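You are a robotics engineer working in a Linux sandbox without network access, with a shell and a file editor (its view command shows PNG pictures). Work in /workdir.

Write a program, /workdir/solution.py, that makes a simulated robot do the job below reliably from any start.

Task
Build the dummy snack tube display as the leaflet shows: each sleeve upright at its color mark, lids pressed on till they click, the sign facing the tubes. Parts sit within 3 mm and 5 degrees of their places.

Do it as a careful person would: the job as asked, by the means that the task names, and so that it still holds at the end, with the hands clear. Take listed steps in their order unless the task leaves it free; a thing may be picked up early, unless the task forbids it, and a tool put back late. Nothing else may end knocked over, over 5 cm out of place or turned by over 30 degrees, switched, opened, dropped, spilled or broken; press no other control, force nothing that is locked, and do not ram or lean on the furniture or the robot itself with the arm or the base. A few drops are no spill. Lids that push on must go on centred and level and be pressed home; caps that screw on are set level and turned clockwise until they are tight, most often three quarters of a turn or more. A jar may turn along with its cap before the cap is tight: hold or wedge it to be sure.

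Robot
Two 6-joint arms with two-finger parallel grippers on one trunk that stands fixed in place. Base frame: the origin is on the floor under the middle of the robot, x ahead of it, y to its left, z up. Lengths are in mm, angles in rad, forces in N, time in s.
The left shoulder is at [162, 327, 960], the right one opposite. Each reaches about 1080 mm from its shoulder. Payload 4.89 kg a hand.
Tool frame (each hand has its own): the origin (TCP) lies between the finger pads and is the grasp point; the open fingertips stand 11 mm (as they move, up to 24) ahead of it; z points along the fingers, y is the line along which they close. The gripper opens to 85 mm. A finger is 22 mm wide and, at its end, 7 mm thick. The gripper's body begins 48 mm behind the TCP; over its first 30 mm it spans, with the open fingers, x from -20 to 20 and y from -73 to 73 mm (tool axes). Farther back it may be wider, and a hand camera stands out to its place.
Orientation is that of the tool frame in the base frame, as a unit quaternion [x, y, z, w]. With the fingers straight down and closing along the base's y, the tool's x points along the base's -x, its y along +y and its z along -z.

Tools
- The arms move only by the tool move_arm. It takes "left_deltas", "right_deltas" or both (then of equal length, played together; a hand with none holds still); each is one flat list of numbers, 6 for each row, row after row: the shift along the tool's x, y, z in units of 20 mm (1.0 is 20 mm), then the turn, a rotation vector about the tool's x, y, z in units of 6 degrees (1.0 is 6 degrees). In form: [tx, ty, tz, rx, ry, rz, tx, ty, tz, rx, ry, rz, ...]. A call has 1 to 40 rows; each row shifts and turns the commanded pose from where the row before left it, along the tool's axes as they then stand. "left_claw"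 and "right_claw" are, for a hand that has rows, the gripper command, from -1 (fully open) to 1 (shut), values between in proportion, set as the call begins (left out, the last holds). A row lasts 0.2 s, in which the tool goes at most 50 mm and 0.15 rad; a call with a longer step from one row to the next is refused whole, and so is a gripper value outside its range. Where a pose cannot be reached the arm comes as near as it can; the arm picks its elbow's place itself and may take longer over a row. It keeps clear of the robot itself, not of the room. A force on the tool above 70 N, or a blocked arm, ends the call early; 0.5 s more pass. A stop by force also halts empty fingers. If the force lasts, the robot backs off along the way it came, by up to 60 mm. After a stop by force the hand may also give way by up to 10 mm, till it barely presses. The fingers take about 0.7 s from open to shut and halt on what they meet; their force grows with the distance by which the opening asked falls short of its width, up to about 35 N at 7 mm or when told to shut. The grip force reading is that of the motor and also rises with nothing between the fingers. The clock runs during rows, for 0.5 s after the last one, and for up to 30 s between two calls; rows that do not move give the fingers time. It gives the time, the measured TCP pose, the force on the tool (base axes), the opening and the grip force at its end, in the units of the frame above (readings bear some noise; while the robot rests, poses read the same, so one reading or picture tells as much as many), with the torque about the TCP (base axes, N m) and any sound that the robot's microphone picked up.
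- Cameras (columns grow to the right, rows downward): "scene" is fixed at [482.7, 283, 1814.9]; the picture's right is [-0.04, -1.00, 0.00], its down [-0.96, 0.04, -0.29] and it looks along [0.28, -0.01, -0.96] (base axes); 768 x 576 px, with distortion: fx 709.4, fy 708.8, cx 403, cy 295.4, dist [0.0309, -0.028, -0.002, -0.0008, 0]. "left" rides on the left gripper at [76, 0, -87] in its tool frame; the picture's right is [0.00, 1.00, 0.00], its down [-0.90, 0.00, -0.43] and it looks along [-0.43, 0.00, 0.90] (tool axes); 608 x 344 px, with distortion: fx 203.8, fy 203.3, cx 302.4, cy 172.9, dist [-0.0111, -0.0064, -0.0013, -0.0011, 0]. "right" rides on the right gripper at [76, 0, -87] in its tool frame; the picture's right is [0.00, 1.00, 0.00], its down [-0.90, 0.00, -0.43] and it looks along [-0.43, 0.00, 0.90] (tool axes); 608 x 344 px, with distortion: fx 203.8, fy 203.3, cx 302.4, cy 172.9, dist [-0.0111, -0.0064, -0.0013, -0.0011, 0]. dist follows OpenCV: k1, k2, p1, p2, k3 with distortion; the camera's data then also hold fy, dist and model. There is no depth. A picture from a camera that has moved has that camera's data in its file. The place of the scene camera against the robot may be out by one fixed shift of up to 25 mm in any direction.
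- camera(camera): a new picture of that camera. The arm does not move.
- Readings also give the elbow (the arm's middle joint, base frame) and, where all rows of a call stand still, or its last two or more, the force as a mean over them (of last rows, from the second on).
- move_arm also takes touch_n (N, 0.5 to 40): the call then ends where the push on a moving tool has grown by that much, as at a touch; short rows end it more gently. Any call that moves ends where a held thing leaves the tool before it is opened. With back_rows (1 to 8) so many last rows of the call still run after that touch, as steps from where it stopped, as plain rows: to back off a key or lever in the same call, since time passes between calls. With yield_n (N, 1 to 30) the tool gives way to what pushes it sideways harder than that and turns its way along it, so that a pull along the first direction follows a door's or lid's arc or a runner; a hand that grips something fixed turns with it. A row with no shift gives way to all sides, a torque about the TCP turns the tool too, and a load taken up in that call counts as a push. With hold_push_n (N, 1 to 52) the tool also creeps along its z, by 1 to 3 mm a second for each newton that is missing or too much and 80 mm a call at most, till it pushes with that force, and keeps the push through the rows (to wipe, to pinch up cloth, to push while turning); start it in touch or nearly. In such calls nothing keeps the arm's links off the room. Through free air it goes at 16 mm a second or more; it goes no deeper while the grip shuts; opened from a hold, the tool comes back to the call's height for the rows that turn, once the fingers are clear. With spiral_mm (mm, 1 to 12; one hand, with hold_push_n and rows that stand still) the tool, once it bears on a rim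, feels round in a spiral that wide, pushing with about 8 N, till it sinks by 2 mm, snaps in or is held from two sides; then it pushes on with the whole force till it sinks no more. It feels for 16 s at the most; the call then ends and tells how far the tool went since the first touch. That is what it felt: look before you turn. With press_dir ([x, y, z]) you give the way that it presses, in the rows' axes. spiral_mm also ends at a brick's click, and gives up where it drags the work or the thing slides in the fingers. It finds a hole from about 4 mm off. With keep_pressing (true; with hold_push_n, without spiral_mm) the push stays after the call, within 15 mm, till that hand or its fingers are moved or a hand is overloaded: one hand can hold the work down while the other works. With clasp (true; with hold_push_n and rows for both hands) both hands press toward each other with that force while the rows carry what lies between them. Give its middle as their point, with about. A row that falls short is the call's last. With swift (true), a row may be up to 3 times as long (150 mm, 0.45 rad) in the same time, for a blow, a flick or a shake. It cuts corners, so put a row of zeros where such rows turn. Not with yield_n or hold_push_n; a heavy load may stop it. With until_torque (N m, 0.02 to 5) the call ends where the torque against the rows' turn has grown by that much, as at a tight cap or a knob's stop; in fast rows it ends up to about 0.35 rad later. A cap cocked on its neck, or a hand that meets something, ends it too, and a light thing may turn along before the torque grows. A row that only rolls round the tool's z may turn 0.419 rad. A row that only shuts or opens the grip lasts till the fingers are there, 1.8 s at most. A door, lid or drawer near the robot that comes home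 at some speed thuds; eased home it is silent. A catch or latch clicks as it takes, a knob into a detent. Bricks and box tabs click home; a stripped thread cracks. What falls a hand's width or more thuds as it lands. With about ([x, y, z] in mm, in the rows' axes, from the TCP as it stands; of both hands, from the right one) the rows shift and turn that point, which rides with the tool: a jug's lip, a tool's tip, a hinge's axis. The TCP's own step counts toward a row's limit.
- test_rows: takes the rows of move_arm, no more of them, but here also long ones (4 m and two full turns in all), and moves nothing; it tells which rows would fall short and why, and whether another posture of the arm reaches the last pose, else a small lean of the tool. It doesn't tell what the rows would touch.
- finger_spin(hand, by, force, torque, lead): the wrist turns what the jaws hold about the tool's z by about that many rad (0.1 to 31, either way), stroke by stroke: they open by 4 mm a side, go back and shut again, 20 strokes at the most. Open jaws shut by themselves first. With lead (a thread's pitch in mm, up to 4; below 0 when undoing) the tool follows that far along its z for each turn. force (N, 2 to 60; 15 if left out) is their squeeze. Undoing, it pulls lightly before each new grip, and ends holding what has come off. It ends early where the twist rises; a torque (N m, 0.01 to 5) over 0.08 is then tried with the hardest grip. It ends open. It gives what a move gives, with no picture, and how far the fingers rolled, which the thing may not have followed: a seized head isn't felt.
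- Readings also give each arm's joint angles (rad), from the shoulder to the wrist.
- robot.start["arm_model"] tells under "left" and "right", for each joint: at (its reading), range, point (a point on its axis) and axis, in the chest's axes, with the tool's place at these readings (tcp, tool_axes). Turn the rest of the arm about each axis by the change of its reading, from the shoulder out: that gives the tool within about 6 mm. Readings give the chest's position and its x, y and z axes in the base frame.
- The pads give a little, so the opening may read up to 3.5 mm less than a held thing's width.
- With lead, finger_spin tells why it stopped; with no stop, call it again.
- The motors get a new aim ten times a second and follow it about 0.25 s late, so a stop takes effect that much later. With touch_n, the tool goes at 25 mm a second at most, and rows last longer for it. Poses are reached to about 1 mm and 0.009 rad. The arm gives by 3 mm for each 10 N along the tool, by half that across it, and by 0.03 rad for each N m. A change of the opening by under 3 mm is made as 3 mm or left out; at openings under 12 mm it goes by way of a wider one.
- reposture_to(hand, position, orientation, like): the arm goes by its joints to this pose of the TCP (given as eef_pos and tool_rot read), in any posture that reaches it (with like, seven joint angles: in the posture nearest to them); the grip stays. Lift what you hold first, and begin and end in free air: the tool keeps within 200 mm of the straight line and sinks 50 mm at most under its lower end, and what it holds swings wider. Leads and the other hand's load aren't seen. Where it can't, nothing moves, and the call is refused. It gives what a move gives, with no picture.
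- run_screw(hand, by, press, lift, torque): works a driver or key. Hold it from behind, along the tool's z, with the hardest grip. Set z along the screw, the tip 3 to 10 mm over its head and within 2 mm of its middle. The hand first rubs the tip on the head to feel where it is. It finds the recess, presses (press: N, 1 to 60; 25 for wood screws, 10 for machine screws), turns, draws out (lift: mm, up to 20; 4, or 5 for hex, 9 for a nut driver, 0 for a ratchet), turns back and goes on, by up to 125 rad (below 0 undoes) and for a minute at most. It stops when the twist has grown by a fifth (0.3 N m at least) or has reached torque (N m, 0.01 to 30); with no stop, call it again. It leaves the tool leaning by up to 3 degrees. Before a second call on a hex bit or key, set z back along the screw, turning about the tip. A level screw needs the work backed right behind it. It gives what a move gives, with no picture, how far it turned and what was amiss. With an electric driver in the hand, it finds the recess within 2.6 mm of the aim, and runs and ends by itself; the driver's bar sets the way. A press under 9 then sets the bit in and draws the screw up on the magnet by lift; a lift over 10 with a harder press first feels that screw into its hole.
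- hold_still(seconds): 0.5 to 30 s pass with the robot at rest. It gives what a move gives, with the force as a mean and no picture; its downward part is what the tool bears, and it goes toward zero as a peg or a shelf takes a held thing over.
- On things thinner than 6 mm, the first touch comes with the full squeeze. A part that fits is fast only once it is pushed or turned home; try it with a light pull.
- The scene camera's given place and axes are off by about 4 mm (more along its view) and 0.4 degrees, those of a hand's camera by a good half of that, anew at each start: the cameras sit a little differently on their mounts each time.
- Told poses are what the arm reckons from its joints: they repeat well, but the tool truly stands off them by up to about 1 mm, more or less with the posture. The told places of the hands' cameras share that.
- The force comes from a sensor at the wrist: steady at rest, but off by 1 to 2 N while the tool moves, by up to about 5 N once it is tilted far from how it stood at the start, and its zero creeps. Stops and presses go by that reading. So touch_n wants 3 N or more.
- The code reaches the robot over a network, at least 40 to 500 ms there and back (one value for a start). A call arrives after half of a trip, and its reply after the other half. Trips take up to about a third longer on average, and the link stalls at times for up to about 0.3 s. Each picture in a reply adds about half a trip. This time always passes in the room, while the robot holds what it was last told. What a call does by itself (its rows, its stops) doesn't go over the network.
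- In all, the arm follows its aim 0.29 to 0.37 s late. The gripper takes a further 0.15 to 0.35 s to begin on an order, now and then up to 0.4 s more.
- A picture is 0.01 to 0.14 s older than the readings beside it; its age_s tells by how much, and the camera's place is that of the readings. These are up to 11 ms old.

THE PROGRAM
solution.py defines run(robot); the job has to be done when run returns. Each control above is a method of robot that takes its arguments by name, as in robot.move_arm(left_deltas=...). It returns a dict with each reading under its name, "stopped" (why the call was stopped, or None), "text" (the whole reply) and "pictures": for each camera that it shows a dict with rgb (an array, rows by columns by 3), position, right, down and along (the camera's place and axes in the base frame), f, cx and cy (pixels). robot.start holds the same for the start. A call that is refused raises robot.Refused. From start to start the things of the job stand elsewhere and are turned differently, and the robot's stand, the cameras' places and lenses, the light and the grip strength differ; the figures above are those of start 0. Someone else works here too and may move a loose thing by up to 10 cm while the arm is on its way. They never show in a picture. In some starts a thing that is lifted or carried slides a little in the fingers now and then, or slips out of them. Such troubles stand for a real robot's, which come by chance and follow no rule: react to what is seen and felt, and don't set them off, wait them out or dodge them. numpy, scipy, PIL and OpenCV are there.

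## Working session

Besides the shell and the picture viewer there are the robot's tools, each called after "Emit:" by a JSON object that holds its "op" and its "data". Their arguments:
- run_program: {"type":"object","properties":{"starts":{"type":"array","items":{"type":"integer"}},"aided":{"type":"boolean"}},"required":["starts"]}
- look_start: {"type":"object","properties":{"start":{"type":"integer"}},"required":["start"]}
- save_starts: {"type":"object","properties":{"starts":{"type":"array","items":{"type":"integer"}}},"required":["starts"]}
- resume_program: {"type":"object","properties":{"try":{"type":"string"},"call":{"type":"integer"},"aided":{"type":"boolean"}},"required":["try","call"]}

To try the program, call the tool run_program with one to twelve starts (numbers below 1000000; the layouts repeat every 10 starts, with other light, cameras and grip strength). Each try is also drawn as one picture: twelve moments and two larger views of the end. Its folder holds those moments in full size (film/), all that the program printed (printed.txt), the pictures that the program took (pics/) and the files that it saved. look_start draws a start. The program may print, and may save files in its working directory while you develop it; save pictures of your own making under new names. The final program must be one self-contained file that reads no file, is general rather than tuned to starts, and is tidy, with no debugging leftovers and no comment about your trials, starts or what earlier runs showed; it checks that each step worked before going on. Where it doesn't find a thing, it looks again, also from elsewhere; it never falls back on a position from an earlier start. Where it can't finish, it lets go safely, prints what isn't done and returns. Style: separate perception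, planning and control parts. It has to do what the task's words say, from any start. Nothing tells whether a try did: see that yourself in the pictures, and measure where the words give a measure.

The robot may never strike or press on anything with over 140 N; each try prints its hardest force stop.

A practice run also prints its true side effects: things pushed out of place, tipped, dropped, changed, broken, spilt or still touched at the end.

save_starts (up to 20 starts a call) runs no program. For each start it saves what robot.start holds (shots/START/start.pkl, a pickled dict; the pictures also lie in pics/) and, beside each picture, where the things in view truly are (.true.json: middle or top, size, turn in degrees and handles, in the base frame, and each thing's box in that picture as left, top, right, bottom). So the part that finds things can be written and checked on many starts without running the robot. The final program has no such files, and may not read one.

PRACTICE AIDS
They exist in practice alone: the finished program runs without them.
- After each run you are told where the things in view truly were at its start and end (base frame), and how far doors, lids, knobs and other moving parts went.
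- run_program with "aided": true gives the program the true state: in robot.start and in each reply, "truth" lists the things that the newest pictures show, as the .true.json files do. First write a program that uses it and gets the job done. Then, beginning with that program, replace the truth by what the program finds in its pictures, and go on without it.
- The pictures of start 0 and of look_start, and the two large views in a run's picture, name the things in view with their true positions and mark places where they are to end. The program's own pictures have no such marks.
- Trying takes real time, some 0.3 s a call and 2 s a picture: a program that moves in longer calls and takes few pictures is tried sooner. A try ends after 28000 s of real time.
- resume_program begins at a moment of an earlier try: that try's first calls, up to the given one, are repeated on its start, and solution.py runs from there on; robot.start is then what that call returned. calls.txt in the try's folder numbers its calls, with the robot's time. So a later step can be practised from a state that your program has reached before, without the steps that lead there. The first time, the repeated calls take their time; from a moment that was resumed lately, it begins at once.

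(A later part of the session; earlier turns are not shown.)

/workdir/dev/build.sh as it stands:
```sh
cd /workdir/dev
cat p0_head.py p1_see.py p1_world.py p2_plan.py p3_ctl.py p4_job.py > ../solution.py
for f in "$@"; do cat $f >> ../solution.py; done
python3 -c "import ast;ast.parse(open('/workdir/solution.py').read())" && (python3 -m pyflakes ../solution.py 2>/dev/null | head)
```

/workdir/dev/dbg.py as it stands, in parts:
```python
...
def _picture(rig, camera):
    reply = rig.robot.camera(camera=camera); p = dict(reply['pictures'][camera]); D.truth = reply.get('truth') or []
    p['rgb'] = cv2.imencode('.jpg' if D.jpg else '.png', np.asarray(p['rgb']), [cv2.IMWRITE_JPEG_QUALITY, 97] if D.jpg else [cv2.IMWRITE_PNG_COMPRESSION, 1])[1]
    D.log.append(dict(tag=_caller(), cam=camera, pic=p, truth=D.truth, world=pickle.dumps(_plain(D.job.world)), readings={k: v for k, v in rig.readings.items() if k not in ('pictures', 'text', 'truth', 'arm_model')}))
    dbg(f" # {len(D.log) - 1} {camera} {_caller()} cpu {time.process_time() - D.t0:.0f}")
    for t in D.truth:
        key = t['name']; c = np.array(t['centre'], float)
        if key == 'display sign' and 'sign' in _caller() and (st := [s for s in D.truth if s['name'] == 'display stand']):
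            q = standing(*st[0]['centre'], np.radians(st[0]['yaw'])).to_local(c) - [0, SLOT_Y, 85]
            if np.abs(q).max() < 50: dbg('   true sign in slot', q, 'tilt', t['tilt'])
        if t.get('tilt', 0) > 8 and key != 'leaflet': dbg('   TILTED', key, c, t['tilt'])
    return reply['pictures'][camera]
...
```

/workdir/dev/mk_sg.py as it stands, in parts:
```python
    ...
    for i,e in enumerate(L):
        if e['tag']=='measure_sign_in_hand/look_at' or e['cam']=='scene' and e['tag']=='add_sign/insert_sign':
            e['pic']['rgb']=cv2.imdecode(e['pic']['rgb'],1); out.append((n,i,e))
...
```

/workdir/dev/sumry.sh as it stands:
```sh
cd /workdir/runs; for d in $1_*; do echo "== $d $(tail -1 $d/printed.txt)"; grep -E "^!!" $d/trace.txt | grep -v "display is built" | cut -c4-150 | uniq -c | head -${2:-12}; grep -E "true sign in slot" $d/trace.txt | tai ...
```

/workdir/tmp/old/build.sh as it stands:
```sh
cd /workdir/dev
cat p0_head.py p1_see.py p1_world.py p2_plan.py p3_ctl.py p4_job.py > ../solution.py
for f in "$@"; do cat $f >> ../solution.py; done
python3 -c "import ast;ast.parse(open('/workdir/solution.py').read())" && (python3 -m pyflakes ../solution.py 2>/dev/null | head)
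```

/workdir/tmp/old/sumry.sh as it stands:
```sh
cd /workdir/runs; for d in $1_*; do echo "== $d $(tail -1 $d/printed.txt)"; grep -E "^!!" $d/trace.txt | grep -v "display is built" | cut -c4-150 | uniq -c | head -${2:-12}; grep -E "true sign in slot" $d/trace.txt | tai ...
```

```bash
cd /workdir/runs; sed -n '/steady_sign/,$p' 053_start238/trace.txt | grep -v "measure_stand\|^ #\|register\|look_at" | cut -c1-170 | sed 's/add_sign\///' | awk '/true sign/{printf "  %s\n",$0; next}{printf "%s",$0; if ($0 !~ /steady/) printf "\n"}' | sed 's/true sign in slot//' | head -60
```

```text
 . 242.4 steady_sign r n3 open=24 p[ 832.6 -399.2  919.1] e[-0.3 -1.5 -0.4] r[ 0 -4  1] F[-0.8  0.6 -0.1] T[ -8 -14  -4] w24.0/0.1        [ 0.8 -2.9  0. ] tilt 2
 . 245.8 steady_sign r n12  p[ 843.4 -408.4  919.6] e[-0.1  0.8  0.3] r[ 0 -3  1] F[-0.3  0.9 -0.1] T[-13  -5  -3] w24.0/0.1        [0.3 3.5 0. ] tilt 2
 . 248.0 steady_sign r n6  p[ 846.  -410.7  919.4] e[-0.   0.2  0.1] r[ 0 -3  0] F[-1.   2.6 -0.4] T[-16  -9  -5] w24.0/0.4        [0.4 4.9 0. ] tilt 3
 . 250.0 steady_sign r n5  p[ 843.9 -409.4  919.5] e[ 0.  -0.6  0.1] r[ 1 -2  1] F[ 0.   0.7 -0.1] T[-10  -1  -3] w24.0/0.0        [1.  4.1 0. ] tilt 3
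 . 252.4 steady_sign r n7  p[ 833.6 -399.4  919.5] e[ 0.5 -0.1  0.1] r[ 0 -2  0] F[-0.4  0.  -0.1] T[ 0 -9 -4] w24.0/0.0        [1.  4.1 0. ] tilt 3
 . 255.4 steady_sign r n9  p[ 829.  -394.8  919.5] e[-0.2 -0.1  0. ] r[-2 -3  0] F[-0.7  0.4 -0.4] T[ -5 -13  -2] w24.0/0.1        [0.3 3.5 0. ] tilt 2
 . 259.6 steady_sign r n16  p[ 824.  -390.3  919.5] e[0.4 0.1 0. ] r[ 0 -2  0] F[-0.4  0.5 -0.2] T[-7 -8 -3] w24.0/0.1        [ 0.9 -0.1  0. ] tilt 0
 . 261.7 steady_sign r n6  p[ 824.9 -391.1  919.9] e[-0.6  0.3  0.2] r[ 0 -2  0] F[-0.5  0.2 -0.3] T[ -2 -10  -2] w24.0/0.0        [ 0.8 -2.9  0. ] tilt 2
 . 263.9 steady_sign r n6  p[ 832.2 -398.4  919.3] e[-0.3 -0.3 -0.5] r[ 2 -1  1] F[-0.5  0.9 -0.7] T[-11  -8  -4] w24.0/0.0   . 265.9 steady_sign r n6  p[ 831.2 -399.5  969.6] e[ 0.4  0.4 -0.1] r[ 0 -1  0] F[-0.2  0.5 -0.6] T[-6 -6 -3] w24.0/0.1        [ 0.8 -2.9  0. ] tilt 2
      [ 0.8 -2.9  0. ] tilt 2
   measure_sign True [ 781.9 -447.7  838. ] yaw -133.1 tilt 2.5 err[-1.1  0.3  2. ] tilt 2
   sign_lean -3.6 foot [0.8 0.7 0.7]
   sign_lean -3.6 foot [0.8 0.7 0.7]
--- step 2 call 120: adding a weight
 . 277.6 straddle_sign r n19 open=40 p[ 832.6 -398.1  975. ] e[0.1 0.2 0.6] r[-1  2 -1] F[-1.   0.9 -0.1] T[-13 -16  -3] w40.0/0.1  
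      [ 0.8 -2.9  0. ] tilt 2
 . 281.0 straddle_sign r n4 touch=6 p[ 832.2 -398.1  919.3] e[-0.2  0.2 -0.1] r[-2  2  1] F[-1.3  0.   0. ] T[ -2 -21  -2] w40.0/0.0  
 . 282.8 steady_sign r n3 open=24 p[ 832.3 -398.1  919.3] e[-0.1  0.2 -0.1] r[-2  2  1] F[-1.4  0.2 -0.1] T[ -3 -22  -2] w24.0/0.0        [ 0.8 -2.9  0. ] tilt 2
 . 286.6 steady_sign r n14  p[ 844.3 -409.   919.3] e[-0.2  0.5  0.1] r[-2  2  1] F[-0.9  0.2  0.3] T[ -1 -14  -3] w24.0/0.1        [0.3 3.5 0. ] tilt 2
 . 288.9 steady_sign r n6  p[ 846.7 -411.8  919. ] e[-0.2 -0.4 -0.5] r[-2  4  1] F[-2.4  1.1 -0.1] T[-8 -7 -2] w24.0/0.6        [ 1.1  5.6 -1. ] tilt 4
 . 291.1 steady_sign r n6  p[ 844.8 -410.2  919.3] e[ 0.3 -0.6  0.2] r[0 1 1] F[-0.7  0.4 -0.6] T[ -4 -10  -2] w24.0/0.1        [1.  4.1 0. ] tilt 3
 . 293.5 steady_sign r n7  p[ 833.6 -399.3  919.1] e[-0.2  0.8  0. ] r[-1  1  1] F[-0.3  0.  -0.4] T[ 1 -8 -2] w24.0/0.1        [1.  4.1 0. ] tilt 3
 . 296.1 steady_sign r n8  p[ 829.8 -395.9  919.5] e[ 0.1 -0.2  0.2] r[-1  1  1] F[-0.1  0.6 -0.4] T[-9 -5 -5] w24.0/0.1        [0.3 3.5 0. ] tilt 3
 . 300.5 steady_sign r n17  p[ 824.5 -391.   918.9] e[-0.  -0.  -0.5] r[-1  1  0] F[ 0.   0.5 -0.5] T[-7 -4 -3] w24.0/0.1        [ 0.9 -0.1  0. ] tilt 0
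 . 302.9 steady_sign r n7  p[ 825.4 -392.5  918.5] e[-0.6 -0.2 -0.2] r[0 1 0] F[-1.   0.4 -0.8] T[ -5 -17  -6] w24.0/0.0        [0.9 1.3 0. ] tilt 1
 . 305.1 steady_sign r n6  p[ 833.2 -398.8  919.2] e[0.4 0.5 0.5] r[0 1 0] F[-1.   0.5 -0.5] T[ -9 -15  -4] w24.0/0.1   . 307.1 steady_sign r n6  p[ 833.1 -399.   969.4] e[0.2 0.3 0.7] r[0 1 0] F[-1.1  0.6 -0.6] T[-11 -18  -3] w24.0/0.1        [1.  4.1 0. ] tilt 3
      [1.  4.1 0. ] tilt 3
   measure_sign True [ 787.  -452.6  838.1] yaw -133.0 tilt 2.2 err[-1.   0.4  2.1] tilt 3
   sign_lean 3.6 foot [0.9 0.3 0.7]
   sign_lean 3.6 foot [0.9 0.3 0.7]
--- step 3 call 145: adding a weight
 . 318.1 straddle_sign r n19 open=40 p[ 831.9 -398.1  974.6] e[-0.5  0.3  0.2] r[ 2 -3 -1] F[-1.4 -0.3  0.2] T[  6 -20  -4] w40.0/0.0  
      [1.  4.1 0. ] tilt 3
 . 321.5 straddle_sign r n4 touch=6 p[ 832.5 -397.8  919.4] e[ 0.1  0.5 -0.1] r[ 3 -4 -2] F[-0.7  0.  -0.2] T[  0 -13  -2] w40.0/0.1  
 . 323.3 steady_sign r n3 open=24 p[ 832.6 -397.8  919.4] e[ 0.2  0.5 -0.1] r[ 3 -4 -2] F[-0.7 -0.1 -0.2] T[  2 -14  -1] w24.0/0.1        [1.  4.1 0. ] tilt 3
 . 326.9 steady_sign r n13  p[ 844.5 -408.5  919.1] e[ 0.4 -0.1  0. ] r[ 2 -4 -2] F[-1.5  1.  -0.6] T[-16 -23  -2] w24.0/0.0        [1.  4.1 0. ] tilt 3
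 . 328.8 steady_sign r n5  p[ 846.5 -410.3  919.5] e[0.1 0.1 0.2] r[ 2 -3 -2] F[-2.7  1.  -0.3] T[-13 -22   0] w24.0/1.3        [0.4 4.9 0. ] tilt 3
 . 330.8 steady_sign r n5  p[ 844.7 -408.6  919. ] e[ 0.4 -0.4  0. ] r[ 2 -2 -1] F[-0.4  0.8 -0.2] T[-10  -9  -3] w24.0/0.0        [1.  4.1 0. ] tilt 3
 . 333.4 steady_sign r n8  p[ 833.9 -398.7  919. ] e[-0.2 -0.4 -0.4] r[ 1 -3 -2] F[-0.9  0.1 -0.4] T[ -1 -15  -4] w24.0/0.1        [1.  4.1 0. ] tilt 3
 . 336.2 steady_sign r n9  p[ 829.1 -394.   918.8] e[-0.2  0.6 -0.2] r[ 1 -2 -1] F[-0.6  0.2 -0.6] T[ -3 -12  -2] w24.0/0.0        [1.  2.7 0. ] tilt 2
 . 340.4 steady_sign r n16  p[ 824.1 -389.5  919.4] e[-0.1  0.2  0.5] r[ 1 -2 -1] F[ 0.   0.9 -1.2] T[-11  -4  -5] w24.0/0.1        [ 0.2 -0.8  0. ] tilt 0
 . 342.8 steady_sign r n7  p[ 825.5 -391.4  919.1] e[-0.4 -0.4  0. ] r[ 1 -2 -1] F[-0.6  0.9 -0.2] T[-12 -11  -3] w24.0/0.1        [ 0.8 -1.5  0. ] tilt 1
 . 345.0 steady_sign r n6  p[ 832.6 -397.7  919.3] e[0.1 0.5 0.1] r[ 0 -1 -1] F[-1.2  0.6 -0.1] T[ -9 -17  -3] w24.0/0.1   . 347.0 steady_sign r n6  p[ 832.8 -398.1  969.2] e[0.4 0.2 0. ] r[ 0 -1 -1] F[-0.5 -0.2 -0.3] T[ 1 -8 -4] w24.0/0.2        [ 0.8 -1.5  0. ] tilt 1
      [ 0.8 -1.5  0. ] tilt 1
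   measure_sign True [ 783.3 -449.4  837.7] yaw -133.0 tilt 1.0 err[-0.7 -0.4  1.7] tilt 1
   sign_lean -1.3 foot [0.9 0.4 0.3]
   sign_lean -1.3 foot [0.9 0.4 0.3]
--- step 4 call 170: adding a weight
 . 357.6 try_step/park r n17 open=85 p[ 374.4 -634.5 1100.4] e[0.8 0.1 0.3] r[3 0 3] F[-0.6  0.8 -0.2]  w85.3/0.1  
!! Not done: weight 1, weight 2, weight 3, core 1, core 2, core 3, sleeve 1, sleeve 2, sleeve 3, lid 1, lid 2, lid 3, the press on lid 1, the press on lid 2, the press on
```

```bash
cd /workdir/dev; sh build.sh; python3 lint.py; tar czf ../bak/dev_053.tgz *.py *.sh; sh build.sh dbg.py
```

```text
long way 38
2866 lines; over 120: 0 max 120
```

Emit:
{"op": "run_program", "data": {"starts": [240,241,242,243,244,245,246,247,248,249], "aided": true}}

```text
start 240: the program ran to its end; ended at 734 s after 324 calls; force stops 0; side effects: none; picture: runs/054_start240/film.png
truly, at the start (base frame, mm): display stand middle [809.0, 293.0, 751.0], turned -88.0 degrees; ballast weight middle [704.0, 100.0, 754.0], turned -179.0 degrees; wooden core middle [752.0, 489.0, 781.0], turned -59.0 degrees; green sleeve middle [754.0, 579.0, 783.0], turned 65.0 degrees; ballast weight middle [944.0, 350.0, 754.0], turned -56.0 degrees; wooden core middle [664.0, 391.0, 781.0], turned 46.0 degrees; pink sleeve middle [843.0, 582.0, 783.0], turned 11.0 degrees; ballast weight middle [680.0, 253.0, 754.0], turned 141.0 degrees; wooden core middle [869.0, 481.0, 781.0], turned 95.0 degrees; blue sleeve middle [668.0, 620.0, 783.0], turned -111.0 degrees; display sign middle [830.0, -108.0, 835.0], turned -162.0 degrees; tube lid middle [673.0, -7.0, 747.0], turned 149.0 degrees; tube lid middle [857.0, 93.0, 747.0], turned 74.0 degrees; tube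 lid middle [975.0, 65.0, 747.0], turned 166.0 degrees; sign rest middle [829.0, -105.0, 750.0], turned -72.0 degrees
truly, at the end (base frame, mm): display stand middle [809.0, 293.0, 751.0], turned -88.0 degrees; ballast weight middle [799.0, 205.0, 772.0], turned 169.0 degrees; green sleeve middle [792.0, 379.0, 810.0], turned 35.0 degrees; ballast weight middle [792.0, 379.0, 772.0], turned -56.0 degrees; pink sleeve middle [794.0, 293.0, 810.0], turned -49.0 degrees; ballast weight middle [795.0, 293.0, 772.0], turned 141.0 degrees; blue sleeve middle [799.0, 205.0, 810.0], turned -112.0 degrees; display sign middle [854.0, 295.0, 836.0], turned -88.0 degrees; tube lid middle [792.0, 379.0, 848.0], turned 149.0 degrees; tube lid middle [794.0, 293.0, 848.0], turned 74.0 degrees; tube lid middle [799.0, 205.0, 848.0], turned 126.0 degrees
adding a weight: the weight is no longer there
The display is built.
t=734 cpu=79 pics=125

start 241: the program ran to its end; ended at 700 s after 342 calls; force stops 0; side effects: none; picture: runs/054_start241/film.png
truly, at the start (base frame, mm): display stand middle [766.0, 323.0, 751.0], turned 139.0 degrees; ballast weight middle [652.0, 117.0, 754.0], turned -93.0 degrees; wooden core middle [744.0, 671.0, 781.0], turned 74.0 degrees; green sleeve middle [775.0, 570.0, 783.0], turned 13.0 degrees; ballast weight middle [967.0, 257.0, 754.0], turned 4.0 degrees; wooden core middle [856.0, 672.0, 781.0], turned 107.0 degrees; pink sleeve middle [954.0, 567.0, 783.0], turned 56.0 degrees; ballast weight middle [981.0, 132.0, 754.0], turned 146.0 degrees; wooden core middle [981.0, 396.0, 781.0], turned 44.0 degrees; blue sleeve middle [690.0, 515.0, 783.0], turned 151.0 degrees; display sign middle [877.0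, -129.0, 835.0], turned -172.0 degrees; tube lid middle [745.0, -54.0, 747.0], turned 19.0 degrees; tube lid middle [800.0, 105.0, 747.0], turned -21.0 degrees; tube lid middle [882.0, 6.0, 747.0], turned -92.0 degrees
truly, at the end (base frame, mm): display stand middle [766.0, 323.0, 751.0], turned 139.0 degrees; ballast weight middle [842.0, 277.0, 772.0], turned -93.0 degrees; green sleeve middle [841.0, 277.0, 810.0], turned 13.0 degrees; ballast weight middle [775.0, 334.0, 772.0], turned 4.0 degrees; pink sleeve middle [776.0, 333.0, 810.0], turned 56.0 degrees; ballast weight middle [710.0, 391.0, 772.0], turned 146.0 degrees; blue sleeve middle [709.0, 391.0, 810.0], turned -149.0 degrees; display sign middle [737.0, 289.0, 836.0], turned 139.0 degrees; tube lid middle [709.0, 391.0, 848.0], turned 19.0 degrees; tube lid middle [776.0, 333.0, 848.0], turned -21.0 degrees; tube lid middle [841.0, 277.0, 848.0], turned -92.0 degrees
The display is built.
t=700 cpu=73 pics=133

start 242: the program ran to its end; ended at 1018 s after 373 calls; force stops 0; side effects: none; picture: runs/054_start242/film.png
truly, at the start (base frame, mm): display stand middle [820.0, 306.0, 751.0], turned -90.0 degrees; ballast weight middle [956.0, 230.0, 754.0], turned 6.0 degrees; wooden core middle [711.0, 684.0, 781.0], turned 75.0 degrees; green sleeve middle [788.0, 551.0, 783.0], turned -105.0 degrees; ballast weight middle [670.0, 169.0, 754.0], turned -35.0 degrees; wooden core middle [972.0, 438.0, 781.0], turned -61.0 degrees; pink sleeve middle [967.0, 556.0, 783.0], turned -126.0 degrees; ballast weight middle [924.0, 116.0, 754.0], turned 13.0 degrees; wooden core middle [710.0, 445.0, 781.0], turned 36.0 degrees; blue sleeve middle [678.0, 567.0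, 783.0], turned 159.0 degrees; display sign middle [772.0, -129.0, 835.0], turned -150.0 degrees; tube lid middle [667.0, -6.0, 747.0], turned 3.0 degrees; tube lid middle [771.0, 87.0, 747.0], turned -99.0 degrees; tube lid middle [933.0, -34.0, 747.0], turned 97.0 degrees; sign rest middle [771.0, -126.0, 750.0], turned -60.0 degrees
truly, at the end (base frame, mm): display stand middle [827.0, 306.0, 751.0], turned -88.0 degrees; ballast weight middle [813.0, 305.0, 772.0], turned 4.0 degrees; wooden core middle [866.0, 122.0, 781.0], turned -129.0 degrees; green sleeve middle [788.0, 551.0, 783.0], turned -105.0 degrees; ballast weight middle [808.0, 392.0, 772.0], turned -32.0 degrees; wooden core middle [680.0, 168.0, 781.0], turned 47.0 degrees; pink sleeve middle [967.0, 556.0, 783.0], turned -126.0 degrees; ballast weight middle [816.0, 218.0, 772.0], turned 11.0 degrees; wooden core middle [813.0, 305.0, 808.0], turned 38.0 degrees; blue sleeve middle [678.0, 567.0, 783.0], turned 159.0 degrees; display sign middle [772.0, -129.0, 835.0], turned -150.0 degrees; tube lid middle [667.0, -6.0, 747.0], turned 3.0 degrees; tube lid middle [771.0, 87.0, 747.0], turned -99.0 degrees; tube lid middle [933.0, -34.0, 747.0], turned 97.0 degrees
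adding a weight: stopped in row 3 (left hand): the held thing left the tool; the commanded pose is now the measured one
adding a weight: stopped in row 1 (left hand): the held thing left the tool; the commanded pose is now the measured one
adding a core: the core has slid far in the fingers
adding a core: the stand is not where it was
adding a core: the core has slid far in the fingers
adding a core: the stand has been moved
adding a core: the stand is not where it was
adding a core: the stand is not where it was
adding a core: the stand is not where it was
adding a core: the core doesn't sit right
adding a core: the stand is not where it was
adding a core: the stand is not where it was
Not done: core 3, sleeve 1, sleeve 2, sleeve 3, lid 1, lid 2, lid 3, the press on lid 1, the press on lid 2, the press on lid 3, the sign.
t=1018 cpu=191 pics=141

start 243: the program ran to its end; ended at 687 s after 309 calls; force stops 0; side effects: none; picture: runs/054_start243/film.png
truly, at the start (base frame, mm): display stand middle [851.0, 446.0, 751.0], turned -91.0 degrees; ballast weight middle [656.0, 307.0, 754.0], turned 160.0 degrees; wooden core middle [972.0, 466.0, 781.0], turned 116.0 degrees; green sleeve middle [710.0, 441.0, 783.0], turned 141.0 degrees; ballast weight middle [756.0, 173.0, 754.0], turned -173.0 degrees; wooden core middle [973.0, 265.0, 781.0], turned -42.0 degrees; pink sleeve middle [856.0, 688.0, 783.0], turned -175.0 degrees; ballast weight middle [909.0, 168.0, 754.0], turned 94.0 degrees; wooden core middle [986.0, 665.0, 781.0], turned -162.0 degrees; blue sleeve middle [690.0, 585.0, 783.0], turned -99.0 degrees; display sign middle [796.0, -123.0, 835.0], turned -146.0 degrees; tube lid middle [700.0, 14.0, 747.0], turned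 -34.0 degrees; tube lid middle [823.0, 87.0, 747.0], turned -166.0 degrees; tube lid middle [998.0, 71.0, 747.0], turned 53.0 degrees
truly, at the end (base frame, mm): display stand middle [851.0, 446.0, 751.0], turned -91.0 degrees; ballast weight middle [837.0, 447.0, 772.0], turned 160.0 degrees; green sleeve middle [838.0, 534.0, 810.0], turned 161.0 degrees; ballast weight middle [838.0, 533.0, 772.0], turned -173.0 degrees; pink sleeve middle [836.0, 447.0, 810.0], turned -175.0 degrees; ballast weight middle [835.0, 360.0, 772.0], turned 94.0 degrees; blue sleeve middle [835.0, 360.0, 810.0], turned -100.0 degrees; display sign middle [895.0, 446.0, 836.0], turned -91.0 degrees; tube lid middle [838.0, 534.0, 848.0], turned -34.0 degrees; tube lid middle [836.0, 447.0, 848.0], turned -166.0 degrees; tube lid middle [835.0, 360.0, 848.0], turned -17.0 degrees
The display is built.
t=686 cpu=68 pics=120

start 244: the program ran to its end; ended at 810 s after 322 calls; force stops 0; side effects: none; picture: runs/054_start244/film.png
truly, at the start (base frame, mm): display stand middle [848.0, 307.0, 751.0], turned -68.0 degrees; ballast weight middle [649.0, 112.0, 754.0], turned -71.0 degrees; wooden core middle [666.0, 577.0, 781.0], turned 133.0 degrees; green sleeve middle [863.0, 606.0, 783.0], turned 169.0 degrees; ballast weight middle [671.0, 280.0, 754.0], turned 72.0 degrees; wooden core middle [687.0, 427.0, 781.0], turned -167.0 degrees; pink sleeve middle [969.0, 566.0, 783.0], turned 15.0 degrees; ballast weight middle [992.0, 1.0, 754.0], turned -50.0 degrees; wooden core middle [884.0, 501.0, 781.0], turned 166.0 degrees; blue sleeve middle [694.0, 665.0, 783.0], turned -46.0 degrees; display sign middle [916.0, -116.0, 835.0], turned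 -150.0 degrees; tube lid middle [768.0, 102.0, 747.0], turned -73.0 degrees; tube lid middle [707.0, -15.0, 747.0], turned 174.0 degrees; tube lid middle [892.0, 9.0, 747.0], turned 164.0 degrees; mold panel middle [818.0, -443.0, 773.0], turned 0.0 degrees; mold panel middle [818.0, -479.0, 773.0], turned 0.0 degrees
truly, at the end (base frame, mm): display stand middle [848.0, 307.0, 751.0], turned -68.0 degrees; ballast weight middle [867.0, 221.0, 772.0], turned -71.0 degrees; green sleeve middle [802.0, 382.0, 810.0], turned 168.0 degrees; ballast weight middle [835.0, 302.0, 772.0], turned 72.0 degrees; pink sleeve middle [835.0, 301.0, 810.0], turned 5.0 degrees; ballast weight middle [802.0, 382.0, 772.0], turned -50.0 degrees; blue sleeve middle [868.0, 221.0, 810.0], turned -46.0 degrees; display sign middle [889.0, 324.0, 836.0], turned -68.0 degrees; tube lid middle [835.0, 301.0, 848.0], turned -73.0 degrees; tube lid middle [802.0, 382.0, 848.0], turned 174.0 degrees; tube lid middle [868.0, 221.0, 848.0], turned 164.0 degrees
The display is built.
t=810 cpu=76 pics=121

start 245: the program ran to its end; ended at 711 s after 343 calls; force stops 0; side effects: none; picture: runs/054_start245/film.png
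truly, at the start (base frame, mm): display stand middle [824.0, 327.0, 751.0], turned 148.0 degrees; ballast weight middle [671.0, 128.0, 754.0], turned -96.0 degrees; wooden core middle [762.0, 520.0, 781.0], turned 113.0 degrees; green sleeve middle [760.0, 611.0, 783.0], turned 25.0 degrees; ballast weight middle [800.0, 138.0, 754.0], turned -56.0 degrees; wooden core middle [990.0, 556.0, 781.0], turned -38.0 degrees; pink sleeve middle [869.0, 545.0, 783.0], turned -87.0 degrees; ballast weight middle [968.0, 114.0, 754.0], turned -166.0 degrees; wooden core middle [829.0, 688.0, 781.0], turned 178.0 degrees; blue sleeve middle [687.0, 717.0, 783.0], turned -11.0 degrees; display sign middle [825.0, -119.0, 835.0], turned -164.0 degrees; tube lid middle [700.0, -27.0, 747.0], turned -20.0 degrees; tube lid middle [864.0, 47.0, 747.0], turned 97.0 degrees; tube lid middle [973.0, -12.0, 747.0], turned 40.0 degrees
truly, at the end (base frame, mm): display stand middle [824.0, 327.0, 751.0], turned 148.0 degrees; ballast weight middle [757.0, 386.0, 772.0], turned -96.0 degrees; green sleeve middle [906.0, 294.0, 810.0], turned 25.0 degrees; pink sleeve middle [832.0, 339.0, 810.0], turned -87.0 degrees; blue sleeve middle [757.0, 386.0, 810.0], turned -10.0 degrees; display sign middle [801.0, 289.0, 836.0], turned 148.0 degrees; tube lid middle [757.0, 386.0, 848.0], turned -20.0 degrees; tube lid middle [832.0, 339.0, 848.0], turned 97.0 degrees; tube lid middle [906.0, 294.0, 848.0], turned 40.0 degrees
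The display is built.
t=711 cpu=64 pics=134

start 246: the program ran to its end; ended at 748 s after 341 calls; force stops 0; side effects: none; picture: runs/054_start246/film.png
truly, at the start (base frame, mm): display stand middle [811.0, 315.0, 751.0], turned -96.0 degrees; ballast weight middle [741.0, 103.0, 754.0], turned 85.0 degrees; wooden core middle [688.0, 439.0, 781.0], turned 8.0 degrees; green sleeve middle [883.0, 671.0, 783.0], turned 86.0 degrees; ballast weight middle [668.0, 287.0, 754.0], turned -87.0 degrees; wooden core middle [787.0, 562.0, 781.0], turned -103.0 degrees; pink sleeve middle [869.0, 553.0, 783.0], turned 1.0 degrees; ballast weight middle [951.0, 268.0, 754.0], turned -89.0 degrees; wooden core middle [970.0, 517.0, 781.0], turned -147.0 degrees; blue sleeve middle [687.0, 550.0, 783.0], turned -56.0 degrees; display sign middle [775.0, -130.0, 835.0], turned 157.0 degrees; tube lid middle [678.0, -18.0, 747.0], turned 162.0 degrees; tube lid middle [805.0, 21.0, 747.0], turned -95.0 degrees; tube lid middle [913.0, 104.0, 747.0], turned -164.0 degrees; mold panel middle [818.0, -443.0, 773.0], turned 0.0 degrees; mold panel middle [818.0, -479.0, 773.0], turned 0.0 degrees
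truly, at the end (base frame, mm): display stand middle [811.0, 315.0, 751.0], turned -96.0 degrees; ballast weight middle [807.0, 402.0, 772.0], turned 85.0 degrees; green sleeve middle [807.0, 402.0, 810.0], turned 86.0 degrees; ballast weight middle [798.0, 316.0, 772.0], turned -87.0 degrees; pink sleeve middle [798.0, 316.0, 810.0], turned 0.0 degrees; ballast weight middle [789.0, 230.0, 772.0], turned -89.0 degrees; blue sleeve middle [789.0, 229.0, 810.0], turned -56.0 degrees; display sign middle [857.0, 311.0, 836.0], turned -96.0 degrees; tube lid middle [807.0, 402.0, 848.0], turned 171.0 degrees; tube lid middle [789.0, 229.0, 848.0], turned -95.0 degrees; tube lid middle [798.0, 316.0, 848.0], turned -164.0 degrees
The display is built.
t=747 cpu=66 pics=133

start 247: the program ran to its end; ended at 885 s after 358 calls; force stops 0; side effects: none; picture: runs/054_start247/film.png
truly, at the start (base frame, mm): display stand middle [849.0, -453.0, 751.0], turned -98.0 degrees; ballast weight middle [751.0, -673.0, 754.0], turned 38.0 degrees; wooden core middle [608.0, -425.0, 781.0], turned 50.0 degrees; green sleeve middle [1053.0, -161.0, 783.0], turned 81.0 degrees; ballast weight middle [709.0, -306.0, 754.0], turned -92.0 degrees; wooden core middle [789.0, -208.0, 781.0], turned 12.0 degrees; pink sleeve middle [938.0, -234.0, 783.0], turned -98.0 degrees; ballast weight middle [475.0, -781.0, 754.0], turned -132.0 degrees; wooden core middle [1079.0, -256.0, 781.0], turned 105.0 degrees; blue sleeve middle [890.0, -134.0, 783.0], turned -68.0 degrees; display sign middle [510.0, -690.0, 835.0], turned 137.0 degrees; tube lid middle [542.0, -522.0, 747.0], turned -70.0 degrees; tube lid middle [632.0, -603.0, 747.0], turned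 138.0 degrees; tube lid middle [786.0, -767.0, 747.0], turned 162.0 degrees; sign rest middle [512.0, -687.0, 750.0], turned -133.0 degrees
truly, at the end (base frame, mm): display stand middle [849.0, -453.0, 751.0], turned -98.0 degrees; ballast weight middle [823.0, -538.0, 772.0], turned 37.0 degrees; green sleeve middle [848.0, -365.0, 810.0], turned 137.0 degrees; ballast weight middle [836.0, -452.0, 772.0], turned -92.0 degrees; pink sleeve middle [837.0, -452.0, 810.0], turned -98.0 degrees; ballast weight middle [848.0, -366.0, 772.0], turned -130.0 degrees; blue sleeve middle [823.0, -539.0, 810.0], turned -72.0 degrees; display sign middle [894.0, -461.0, 836.0], turned -98.0 degrees; tube lid middle [823.0, -539.0, 848.0], turned -71.0 degrees; tube lid middle [837.0, -452.0, 848.0], turned 138.0 degrees; tube lid middle [848.0, -365.0, 848.0], turned 169.0 degrees; sign rest middle [513.0, -687.0, 750.0], turned -133.0 degrees; mold panel middle [316.0, -911.0, 773.0], turned -45.0 degrees
setting a weight upright: the weight is not where it was
adding a core: the core is not where it was
adding a sleeve: the sleeve has slid far in the fingers
The display is built.
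t=884 cpu=170 pics=137

start 248: the program ran to its end; ended at 647 s after 314 calls; force stops 0; side effects: none; picture: runs/054_start248/film.png
truly, at the start (base frame, mm): display stand middle [752.0, -418.0, 751.0], turned -133.0 degrees; ballast weight middle [657.0, -275.0, 754.0], turned -65.0 degrees; wooden core middle [823.0, -139.0, 781.0], turned 82.0 degrees; green sleeve middle [900.0, -195.0, 783.0], turned -89.0 degrees; ballast weight middle [617.0, -358.0, 754.0], turned -62.0 degrees; wooden core middle [867.0, -456.0, 781.0], turned 143.0 degrees; pink sleeve middle [926.0, -300.0, 783.0], turned 150.0 degrees; ballast weight middle [684.0, -633.0, 754.0], turned -21.0 degrees; wooden core middle [995.0, -360.0, 781.0], turned -9.0 degrees; blue sleeve middle [1014.0, -103.0, 783.0], turned -94.0 degrees; display sign middle [447.0, -695.0, 835.0], turned 126.0 degrees; tube lid middle [468.0, -528.0, 747.0], turned 131.0 degrees; tube lid middle [530.0, -457.0, 747.0], turned 41.0 degrees; tube lid middle [592.0, -703.0, 747.0], turned -92.0 degrees; sign rest middle [449.0, -693.0, 750.0], turned -144.0 degrees
truly, at the end (base frame, mm): display stand middle [752.0, -418.0, 751.0], turned -133.0 degrees; ballast weight middle [801.0, -345.0, 772.0], turned -65.0 degrees; green sleeve middle [802.0, -346.0, 810.0], turned -89.0 degrees; ballast weight middle [742.0, -408.0, 772.0], turned -62.0 degrees; pink sleeve middle [742.0, -409.0, 810.0], turned 140.0 degrees; ballast weight middle [683.0, -472.0, 772.0], turned -21.0 degrees; blue sleeve middle [683.0, -472.0, 810.0], turned -94.0 degrees; display sign middle [784.0, -449.0, 836.0], turned -133.0 degrees; tube lid middle [683.0, -472.0, 848.0], turned 131.0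 degrees; tube lid middle [742.0, -409.0, 848.0], turned 41.0 degrees; tube lid middle [802.0, -346.0, 848.0], turned -92.0 degrees; sign rest middle [449.0, -693.0, 750.0], turned -145.0 degrees; mold panel middle [281.0, -876.0, 773.0], turned -45.0 degrees; mold panel middle [255.0, -902.0, 773.0], turned -45.0 degrees
The display is built.
t=647 cpu=60 pics=118

start 249: the program ran to its end; ended at 672 s after 321 calls; force stops 0; side effects: none; picture: runs/054_start249/film.png
truly, at the start (base frame, mm): display stand middle [845.0, 323.0, 751.0], turned 18.0 degrees; ballast weight middle [762.0, 106.0, 754.0], turned 88.0 degrees; wooden core middle [651.0, 690.0, 781.0], turned 162.0 degrees; green sleeve middle [764.0, 606.0, 783.0], turned 9.0 degrees; ballast weight middle [939.0, 98.0, 754.0], turned -85.0 degrees; wooden core middle [893.0, 515.0, 781.0], turned -138.0 degrees; pink sleeve middle [915.0, 658.0, 783.0], turned -120.0 degrees; ballast weight middle [946.0, -83.0, 754.0], turned 174.0 degrees; wooden core middle [658.0, 463.0, 781.0], turned 4.0 degrees; blue sleeve middle [661.0, 543.0, 783.0], turned 143.0 degrees; display sign middle [768.0, -104.0, 835.0], turned -169.0 degrees; tube lid middle [649.0, -1.0, 747.0], turned -68.0 degrees; tube lid middle [778.0, 1.0, 747.0], turned 179.0 degrees; tube lid middle [923.0, -2.0, 747.0], turned 171.0 degrees; mold panel middle [818.0, -443.0, 773.0], turned 0.0 degrees; mold panel middle [818.0, -407.0, 773.0], turned 0.0 degrees
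truly, at the end (base frame, mm): display stand middle [845.0, 323.0, 751.0], turned 18.0 degrees; ballast weight middle [850.0, 310.0, 772.0], turned 89.0 degrees; green sleeve middle [767.0, 282.0, 810.0], turned 9.0 degrees; ballast weight middle [932.0, 338.0, 772.0], turned -85.0 degrees; pink sleeve middle [850.0, 311.0, 810.0], turned -120.0 degrees; ballast weight middle [767.0, 283.0, 772.0], turned 174.0 degrees; blue sleeve middle [932.0, 337.0, 810.0], turned 143.0 degrees; display sign middle [831.0, 366.0, 836.0], turned 18.0 degrees; tube lid middle [932.0, 337.0, 848.0], turned -68.0 degrees; tube lid middle [850.0, 311.0, 848.0], turned 179.0 degrees; tube lid middle [767.0, 282.0, 848.0], turned -180.0 degrees
The display is built.
t=672 cpu=74 pics=124
```

```bash
cd /workdir/dev; sh sumry.sh 054
```

```text
== 054_start240 t=734 cpu=79 pics=125
      1 adding a weight: the weight is no longer there
   true sign in slot [-0.4 -1.   0. ] tilt 1
   sign_lean -1.2 foot [-0.1  1.2  0.2]
== 054_start241 t=700 cpu=73 pics=133
   true sign in slot [-0.4 -1.4  0. ] tilt 1
   sign_lean -0.9 foot [-1.2  1.3 -0.5]
== 054_start242 t=1018 cpu=191 pics=141
      1 adding a weight: stopped in row 3 (left hand): the held thing left the tool; the commanded pose is now the measured one
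      1 adding a weight: stopped in row 1 (left hand): the held thing left the tool; the commanded pose is now the measured one
      1 adding a core: the core has slid far in the fingers
      1 adding a core: the stand is not where it was
      1 adding a core: the core has slid far in the fingers
      1 adding a core: the stand has been moved
      3 adding a core: the stand is not where it was
      1 adding a core: the core doesn't sit right
      2 adding a core: the stand is not where it was
      1 Not done: core 3, sleeve 1, sleeve 2, sleeve 3, lid 1, lid 2, lid 3, the press on lid 1, the press on lid 2, the press on lid 3, the sign.
== 054_start243 t=686 cpu=68 pics=120
   true sign in slot [-0.8 -2.1  0. ] tilt 1
   sign_lean -1.4 foot [-0.4  0.3  0.1]
== 054_start244 t=810 cpu=76 pics=121
   true sign in slot [-0.4 -1.7  0. ] tilt 1
   sign_lean -1.1 foot [-0.2  0.2  0.3]
== 054_start245 t=711 cpu=64 pics=134
   true sign in slot [-0.6 -1.6  0. ] tilt 1
   sign_lean -0.8 foot [-0.8  0.5 -0. ]
== 054_start246 t=747 cpu=66 pics=133
   true sign in slot [-0.8  0.1  0. ] tilt 0
   sign_lean -0.5 foot [-0.5  0.2  0.6]
== 054_start247 t=884 cpu=170 pics=137
      1 setting a weight upright: the weight is not where it was
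      1 adding a core: the core is not where it was
      1 adding a sleeve: the sleeve has slid far in the fingers
   true sign in slot [ 1.7 -0.4  0. ] tilt 1
   sign_lean -1.0 foot [0.6 0.5 0.1]
== 054_start248 t=647 cpu=60 pics=118
   true sign in slot [ 0.8 -1.5  0. ] tilt 1
   sign_lean -1.2 foot [0.8 0.7 0.6]
== 054_start249 t=672 cpu=74 pics=124
   true sign in slot [-0.  -0.8  0. ] tilt 1
   sign_lean -1.2 foot [0.  0.3 0.3]
```

```bash
cd /workdir/runs; grep -vE "^ \. |^ #" 054_start242/trace.txt | cut -c1-190 | sed -n 1,150p
```

```text
--- step 0 call 0: finding the stand
   survey st(802,310) le(1094,274,t30) re(756,-114) si(756,-114) li(755,95) li(653,4) li(913,-22) slb(662,564) slg(770,549) slp(944,554) we(904,125) we(934,236) co(694,445) we(655,175) co(69
   measure_stand True [818.3 303.4 736.1] -90.23 err[-1.7 -2.6 -3.4] tilt 0 (3s)
   register True [ 5.7 -6.7 18.8]
   calibrate_hand True n8 z740.1 [ 0.4  1.5 -3.7]
   register True [ 5.9 -3.3 22.7]
   read_marks ['green', 'pink', 'blue']
   calibrate_hand True n3 z740.1 [ 2.  -2.   0.4]
--- step 1 call 29: adding a weight
== left weight  [955.6 229.  754.6] yaw/lean [100. -12.] to [805.4 308.  812.1] [100. -12.] cost 27
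   measure weight [955.6 229.2 754.6] True e0.6 err[-0.4 -0.8  0.6] tilt 0
   measure weight [955.9 229.2 754.6] True e0.6 err[-0.1 -0.8  0.6] tilt 0
!! adding a weight: stopped in row 3 (left hand): the held thing left the tool; the commanded pose is now the measured one
--- step 2 call 38: getting clear
--- step 3 call 40: examining a part
   locate True n3 weight  [955.6 228.9 754.6] tilt 0 err[-0.4 -1.1  0.6] tilt 0 (15s)
--- step 4 call 46: adding a weight
== left weight  [955.6 228.9 754.6] yaw/lean [102.2 -12. ] to [805.4 308.  812.1] [100. -12.] cost 27
   measure weight [955.2 229.1 754.6] True e0.6 err[-0.8 -0.9  0.6] tilt 0
   measure weight [955.2 229.  754.6] True e0.6 err[-0.8 -1.  -0.4] tilt 0
   measure_held True same err[-0.8 -0.2  0.8] tilt 0
   measure_stand True [819.7 305.8 740.4] -90.34 err[-0.3 -0.2  0.9] tilt 0
   measure_held True same err[-0.  -0.3 -0.2] tilt 0
   measure_stand True [819.5 305.8 740.3] -90.38 err[-0.5 -0.2  0.8] tilt 0
   measure_stand True [820.  305.8 740.3] -90.38 err[ 0.  -0.2  0.8] tilt 0
   measure_placed True [  0.1 -13.3  18. ] err[-0.3 -0.2  0.8] tilt 0
--- step 5 call 61: adding a weight
== left weight  [924.  116.1 754.6] yaw/lean [ 90. -12.] to [805.5 221.3 812.3] [ 90. -12.] cost 27
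   measure weight [923.9 116.  754.6] True e0.6 err[-0.1 -0.   0.6] tilt 0
   measure weight [924.2 116.  754.6] True e0.6 err[-0.8 -0.   0.6] tilt 0
!! adding a weight: stopped in row 1 (left hand): the held thing left the tool; the commanded pose is now the measured one
--- step 6 call 69: getting clear
--- step 7 call 71: examining a part
   locate True n3 weight  [929.1 117.7 754.6] tilt 0 err[ 0.1 -0.3  0.6] tilt 0 (13s)
--- step 8 call 77: adding a weight
== left weight  [929.1 117.7 754.6] yaw/lean [ 99.9 -12. ] to [805.1 221.3 812.3] [100. -12.] cost 27
   measure weight [928.8 117.8 754.6] True e0.6 err[-0.2 -0.2  0.6] tilt 0
   measure weight [929.4 117.9 754.6] True e0.6 err[-0.6 -0.1  0.6] tilt 0
   measure_held True same err[ 0.2 -0.4 -0.5] tilt 0
   measure_stand True [819.9 305.6 740.3] -90.32 err[-0.1 -0.4  0.8] tilt 0
   measure_held True same err[-0.1 -0.  -0.3] tilt 0
   measure_stand True [819.6 305.9 740.2] -90.37 err[-0.4 -0.1  0.7] tilt 0
   measure_stand True [819.7 305.5 740.4] -90.34 err[-0.3 -0.5  0.9] tilt 0
   measure_placed True [ 86.9 -14.   17.8] err[-0.8 -0.3  0.7] tilt 0
--- step 9 call 92: adding a weight
== left weight  [669.6 168.7 754.6] yaw/lean [0. 0.] to [806.3 392.6 810.6] [0. 0.] cost 23
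   measure weight [669.2 168.8 754.6] True e0.6 err[-0.8 -0.2  0.6] tilt 0
   measure weight [669.2 169.4 754.6] True e0.6 err[-0.8  0.4  0.6] tilt 0
   measure_held True same err[-0.8  0.5  0.2] tilt 0
   measure_stand True [819.9 305.8 740.3] -90.32 err[-0.1 -0.2  0.8] tilt 0
   measure_held True same err[-0.7  0.3  0.2] tilt 0
   measure_stand True [819.7 305.8 740.2] -90.31 err[-0.3 -0.2  0.7] tilt 0
   measure_stand True [819.8 305.5 740.1] -90.39 err[-0.2 -0.5  0.6] tilt 0
   measure_placed True [-86.7 -13.7  18.1] err[-0.3  0.3  0.7] tilt 0
--- step 10 call 107: adding a core
== left core  [708.9 444.5 781.4] yaw/lean [160.   0.] to [806.5 305.5 871.6] [160.   0.] cost 0
   measure core [708.8 444.4 781.4] True e0.7 err[-1.2 -0.6  0.4] tilt 0
   measure core [708.7 444.  781.4] True e0.7 err[-0.3  0.   0.4] tilt 0
   measure_held True same err[-0.7 -0.6  0.2] tilt 0
   measure_stand True [819.8 305.5 740. ] -90.34 err[-0.2 -0.5  0.5] tilt 0
   measure_held True same err[-0.5 -0.3 -0.1] tilt 0
   measure_stand True [819.9 305.8 740.2] -90.34 err[-0.1 -0.2  0.7] tilt 0
   measure_held True same err[-0.6 -0.4 -0.5] tilt 0
   measure_stand True [819.8 305.7 740.1] -90.33 err[-0.2 -0.3  0.6] tilt 0
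   measure_stand True [820.1 305.7 739.9] -90.34 err[ 0.1 -0.3  0.4] tilt 0
   measure_placed True [  0.3 -13.6  26.9] err[-0.5 -0.5  0. ] tilt 0
--- step 11 call 124: adding a core
== left core  [973.  438.7 781.4] yaw/lean [110. -12.] to [806.5 393.8 871.3] [110. -12.] cost 6
   measure core [971.4 438.3 781.4] True e0.7 err[-0.6  0.3  0.4] tilt 0
   measure core [971.8 438.4 781.4] True e0.7 err[-0.2  0.4 -0.6] tilt 0
   measure_held True same err[-0.3 -0.1  0.2] tilt 0
   measure_stand True [819.6 305.5 740.4] -90.39 err[-0.4 -0.5  0.9] tilt 0
   measure_held True same err[-0.8 -0.3 -0.2] tilt 0
   measure_stand True [819.8 305.4 740.3] -90.38 err[-0.2 -0.6  0.8] tilt 0
   measure_held True same err[-0.9 -0.3 -0.4] tilt 0
   measure_stand True [819.7 305.5 740.3] -90.38 err[-0.3 -0.5  0.8] tilt 0
   measure_stand True [819.8 305.3 740.2] -90.37 err[-0.2 -0.7  0.7] tilt 0
   measure_placed True [-86.5 -13.8  27.2] err[-0.5 -0.2  0.7] tilt 0
--- step 12 call 141: adding a core
== left core  [710.8 684.4 781.4] yaw/lean [80.  0.] to [805.2 218.4 871.7] [80.  0.] cost 0
   measure core [710.6 684.4 781.4] True e0.7 err[-0.4  0.4  0.4] tilt 0
   measure core [710.1 684.5 781.4] True e0.7 err[0.1 0.5 0.4] tilt 0
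   measure_held True SLID [-7.5  0.2 21.5] 4.7 err[ 1.  -0.6  0. ] tilt 3
!! adding a core: the core has slid far in the fingers
--- step 13 call 151: getting clear
--- step 14 call 151: putting a core aside
--- step 15 call 156: examining a part
   locate True n3 core  [668.9 180.2 781.4] tilt 0 err[-0.1 -0.8  0.4] tilt 0 (8s)
--- step 16 call 162: adding a core
== left core  [668.9 180.2 781.4] yaw/lean [102.9   0. ] to [805.2 218.4 871.7] [100.   0.] cost 0
   measure core [668.5 180.9 781.4] True e0.7 err[-0.5 -0.1  0.4] tilt 0
   measure core [668.3 180.8 781.4] True e0.7 err[-0.7 -0.2  0.4] tilt 0
   measure_held True same err[-1.  -0.2  0.1] tilt 0
   measure_stand False [819.8 305.3 740.2] -90.37 err[-7.2 -0.7  0.7] tilt 0
!! adding a core: the stand is not where it was
--- step 17 call 171: getting clear
--- step 18 call 171: putting a core aside
--- step 19 call 176: examining a part
   locate True n3 core  [670.1 180.5 781.4] tilt 0 err[ 0.1 -0.5  0.4] tilt 0 (8s)
--- step 20 call 182: adding a core
== left core  [670.1 180.5 781.4] yaw/lean [-106.2    0. ] to [805.2 218.4 871.7] [-80.   0.] cost 3
   measure core [670.2 179.8 781.4] True e0.7 err[ 0.2 -1.2  0.4] tilt 0
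   measure core [670.5 179.7 781.4] True e0.7 err[-0.5 -1.3 -0.6] tilt 0
   measure_held True SLID [-1.8 -0.4 20.7] 0.2 err[ 0.1 -0.7  0.2] tilt 0
!! adding a core: the core has slid far in the fingers
--- step 21 call 191: getting clear
--- step 22 call 191: putting a core aside
--- step 23 call 196: examining a part
   locate True n3 core  [668.7 180.8 781.4] tilt 0 err[-0.3 -0.2  0.4] tilt 0 (9s)
--- step 24 call 202: adding a core
== left core  [668.7 180.8 781.4] yaw/lean [-76.   0.] to [805.2 218.4 871.7] [-80.   0.] cost 1
   measure core [669.  180.1 781.4] True e0.7 err[ 0.  -0.9  0.4] tilt 0
   measure core [669.2 180.1 781.4] True e0.7 err[ 0.2 -0.9 -0.6] tilt 0
   measure_held True same err[-0.5 -1.  -0.2] tilt 0
   measure_stand True [830.  218.5 740.5] -87.60 err[  3.  -87.5   1. ] tilt 0
!! adding a core: the stand has been moved
--- step 25 call 211: getting clear
--- step 26 call 211: putting a core aside
--- step 27 call 216: examining a part
   locate True n3 core  [679.1 193.5 781.4] tilt 0 err[ 0.1 -0.5  0.4] tilt 0 (8s)
--- step 28 call 222: adding a core
== left core  [679.1 193.5 781.4] yaw/lean [-157.9    0. ] to [819.7 131.1 872. ] [-130.    0.] cost 14
   measure core [678.7 193.5 781.4] True e0.7 err[-0.3 -0.5  0.4] tilt 0
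   measure core [679.  192.9 781.4] True e0.7 err[-1.  -0.1 -0.6] tilt 0
   measure_held True same err[-1.  -1.1  0.1] tilt 0
   measure_stand False [830.  218.5 740.5] -87.60 err[  3.  -87.5   1. ] tilt 0
!! adding a core: the stand is not where it was
--- step 29 call 231: getting clear
--- step 30 call 231: putting a core aside
--- step 31 call 236: examining a part
   locate True n3 core  [680.7 169.1 781.4] tilt 0 err[-0.3  0.1  0.4] tilt 0 (8s)
--- step 32 call 242: adding a core
== left core  [680.7 169.1 781.4] yaw/lean [33.5  0. ] to [819.7 131.1 872. ] [80.  0.] cost 4
   measure core [681.2 169.6 781.4] True e0.7 err[0.2 0.6 0.4] tilt 0
   measure core [681.1 169.7 781.4] True e0.7 err[ 0.1 -0.3 -0.6] tilt 0
   measure_held True same err[-0.1  0.2 -0.3] tilt 0
   measure_stand False [830.  218.5 740.5] -87.60 err[  3.  -87.5   1. ] tilt 0
!! adding a core: the stand is not where it was
--- step 33 call 251: getting clear
--- step 34 call 251: putting a core aside
--- step 35 call 256: examining a part
   locate True n3 core  [680.8 168.3 781.4] tilt 0 err[-0.2 -0.7  0.4] tilt 0 (8s)
--- step 36 call 263: adding a core
== left core  [680.8 168.3 781.4] yaw/lean [-96.9   0. ] to [819.7 131.1 872. ] [-100.    0.] cost 6
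   measure core [680.8 167.6 781.4] True e0.7 err[-0.2 -1.4  0.4] tilt 0
   measure core [681.5 167.4 781.4] True e0.7 err[-0.5 -0.6 -0.6] tilt 0
   measure_held True same err[ 0.1 -0.6  0. ] tilt 0
   measure_stand False [830.  218.5 740.5] -87.60 err[  3.  -87.5   1. ] tilt 0
!! adding a core: the stand is not where it was
--- step 37 call 272: getting clear
```

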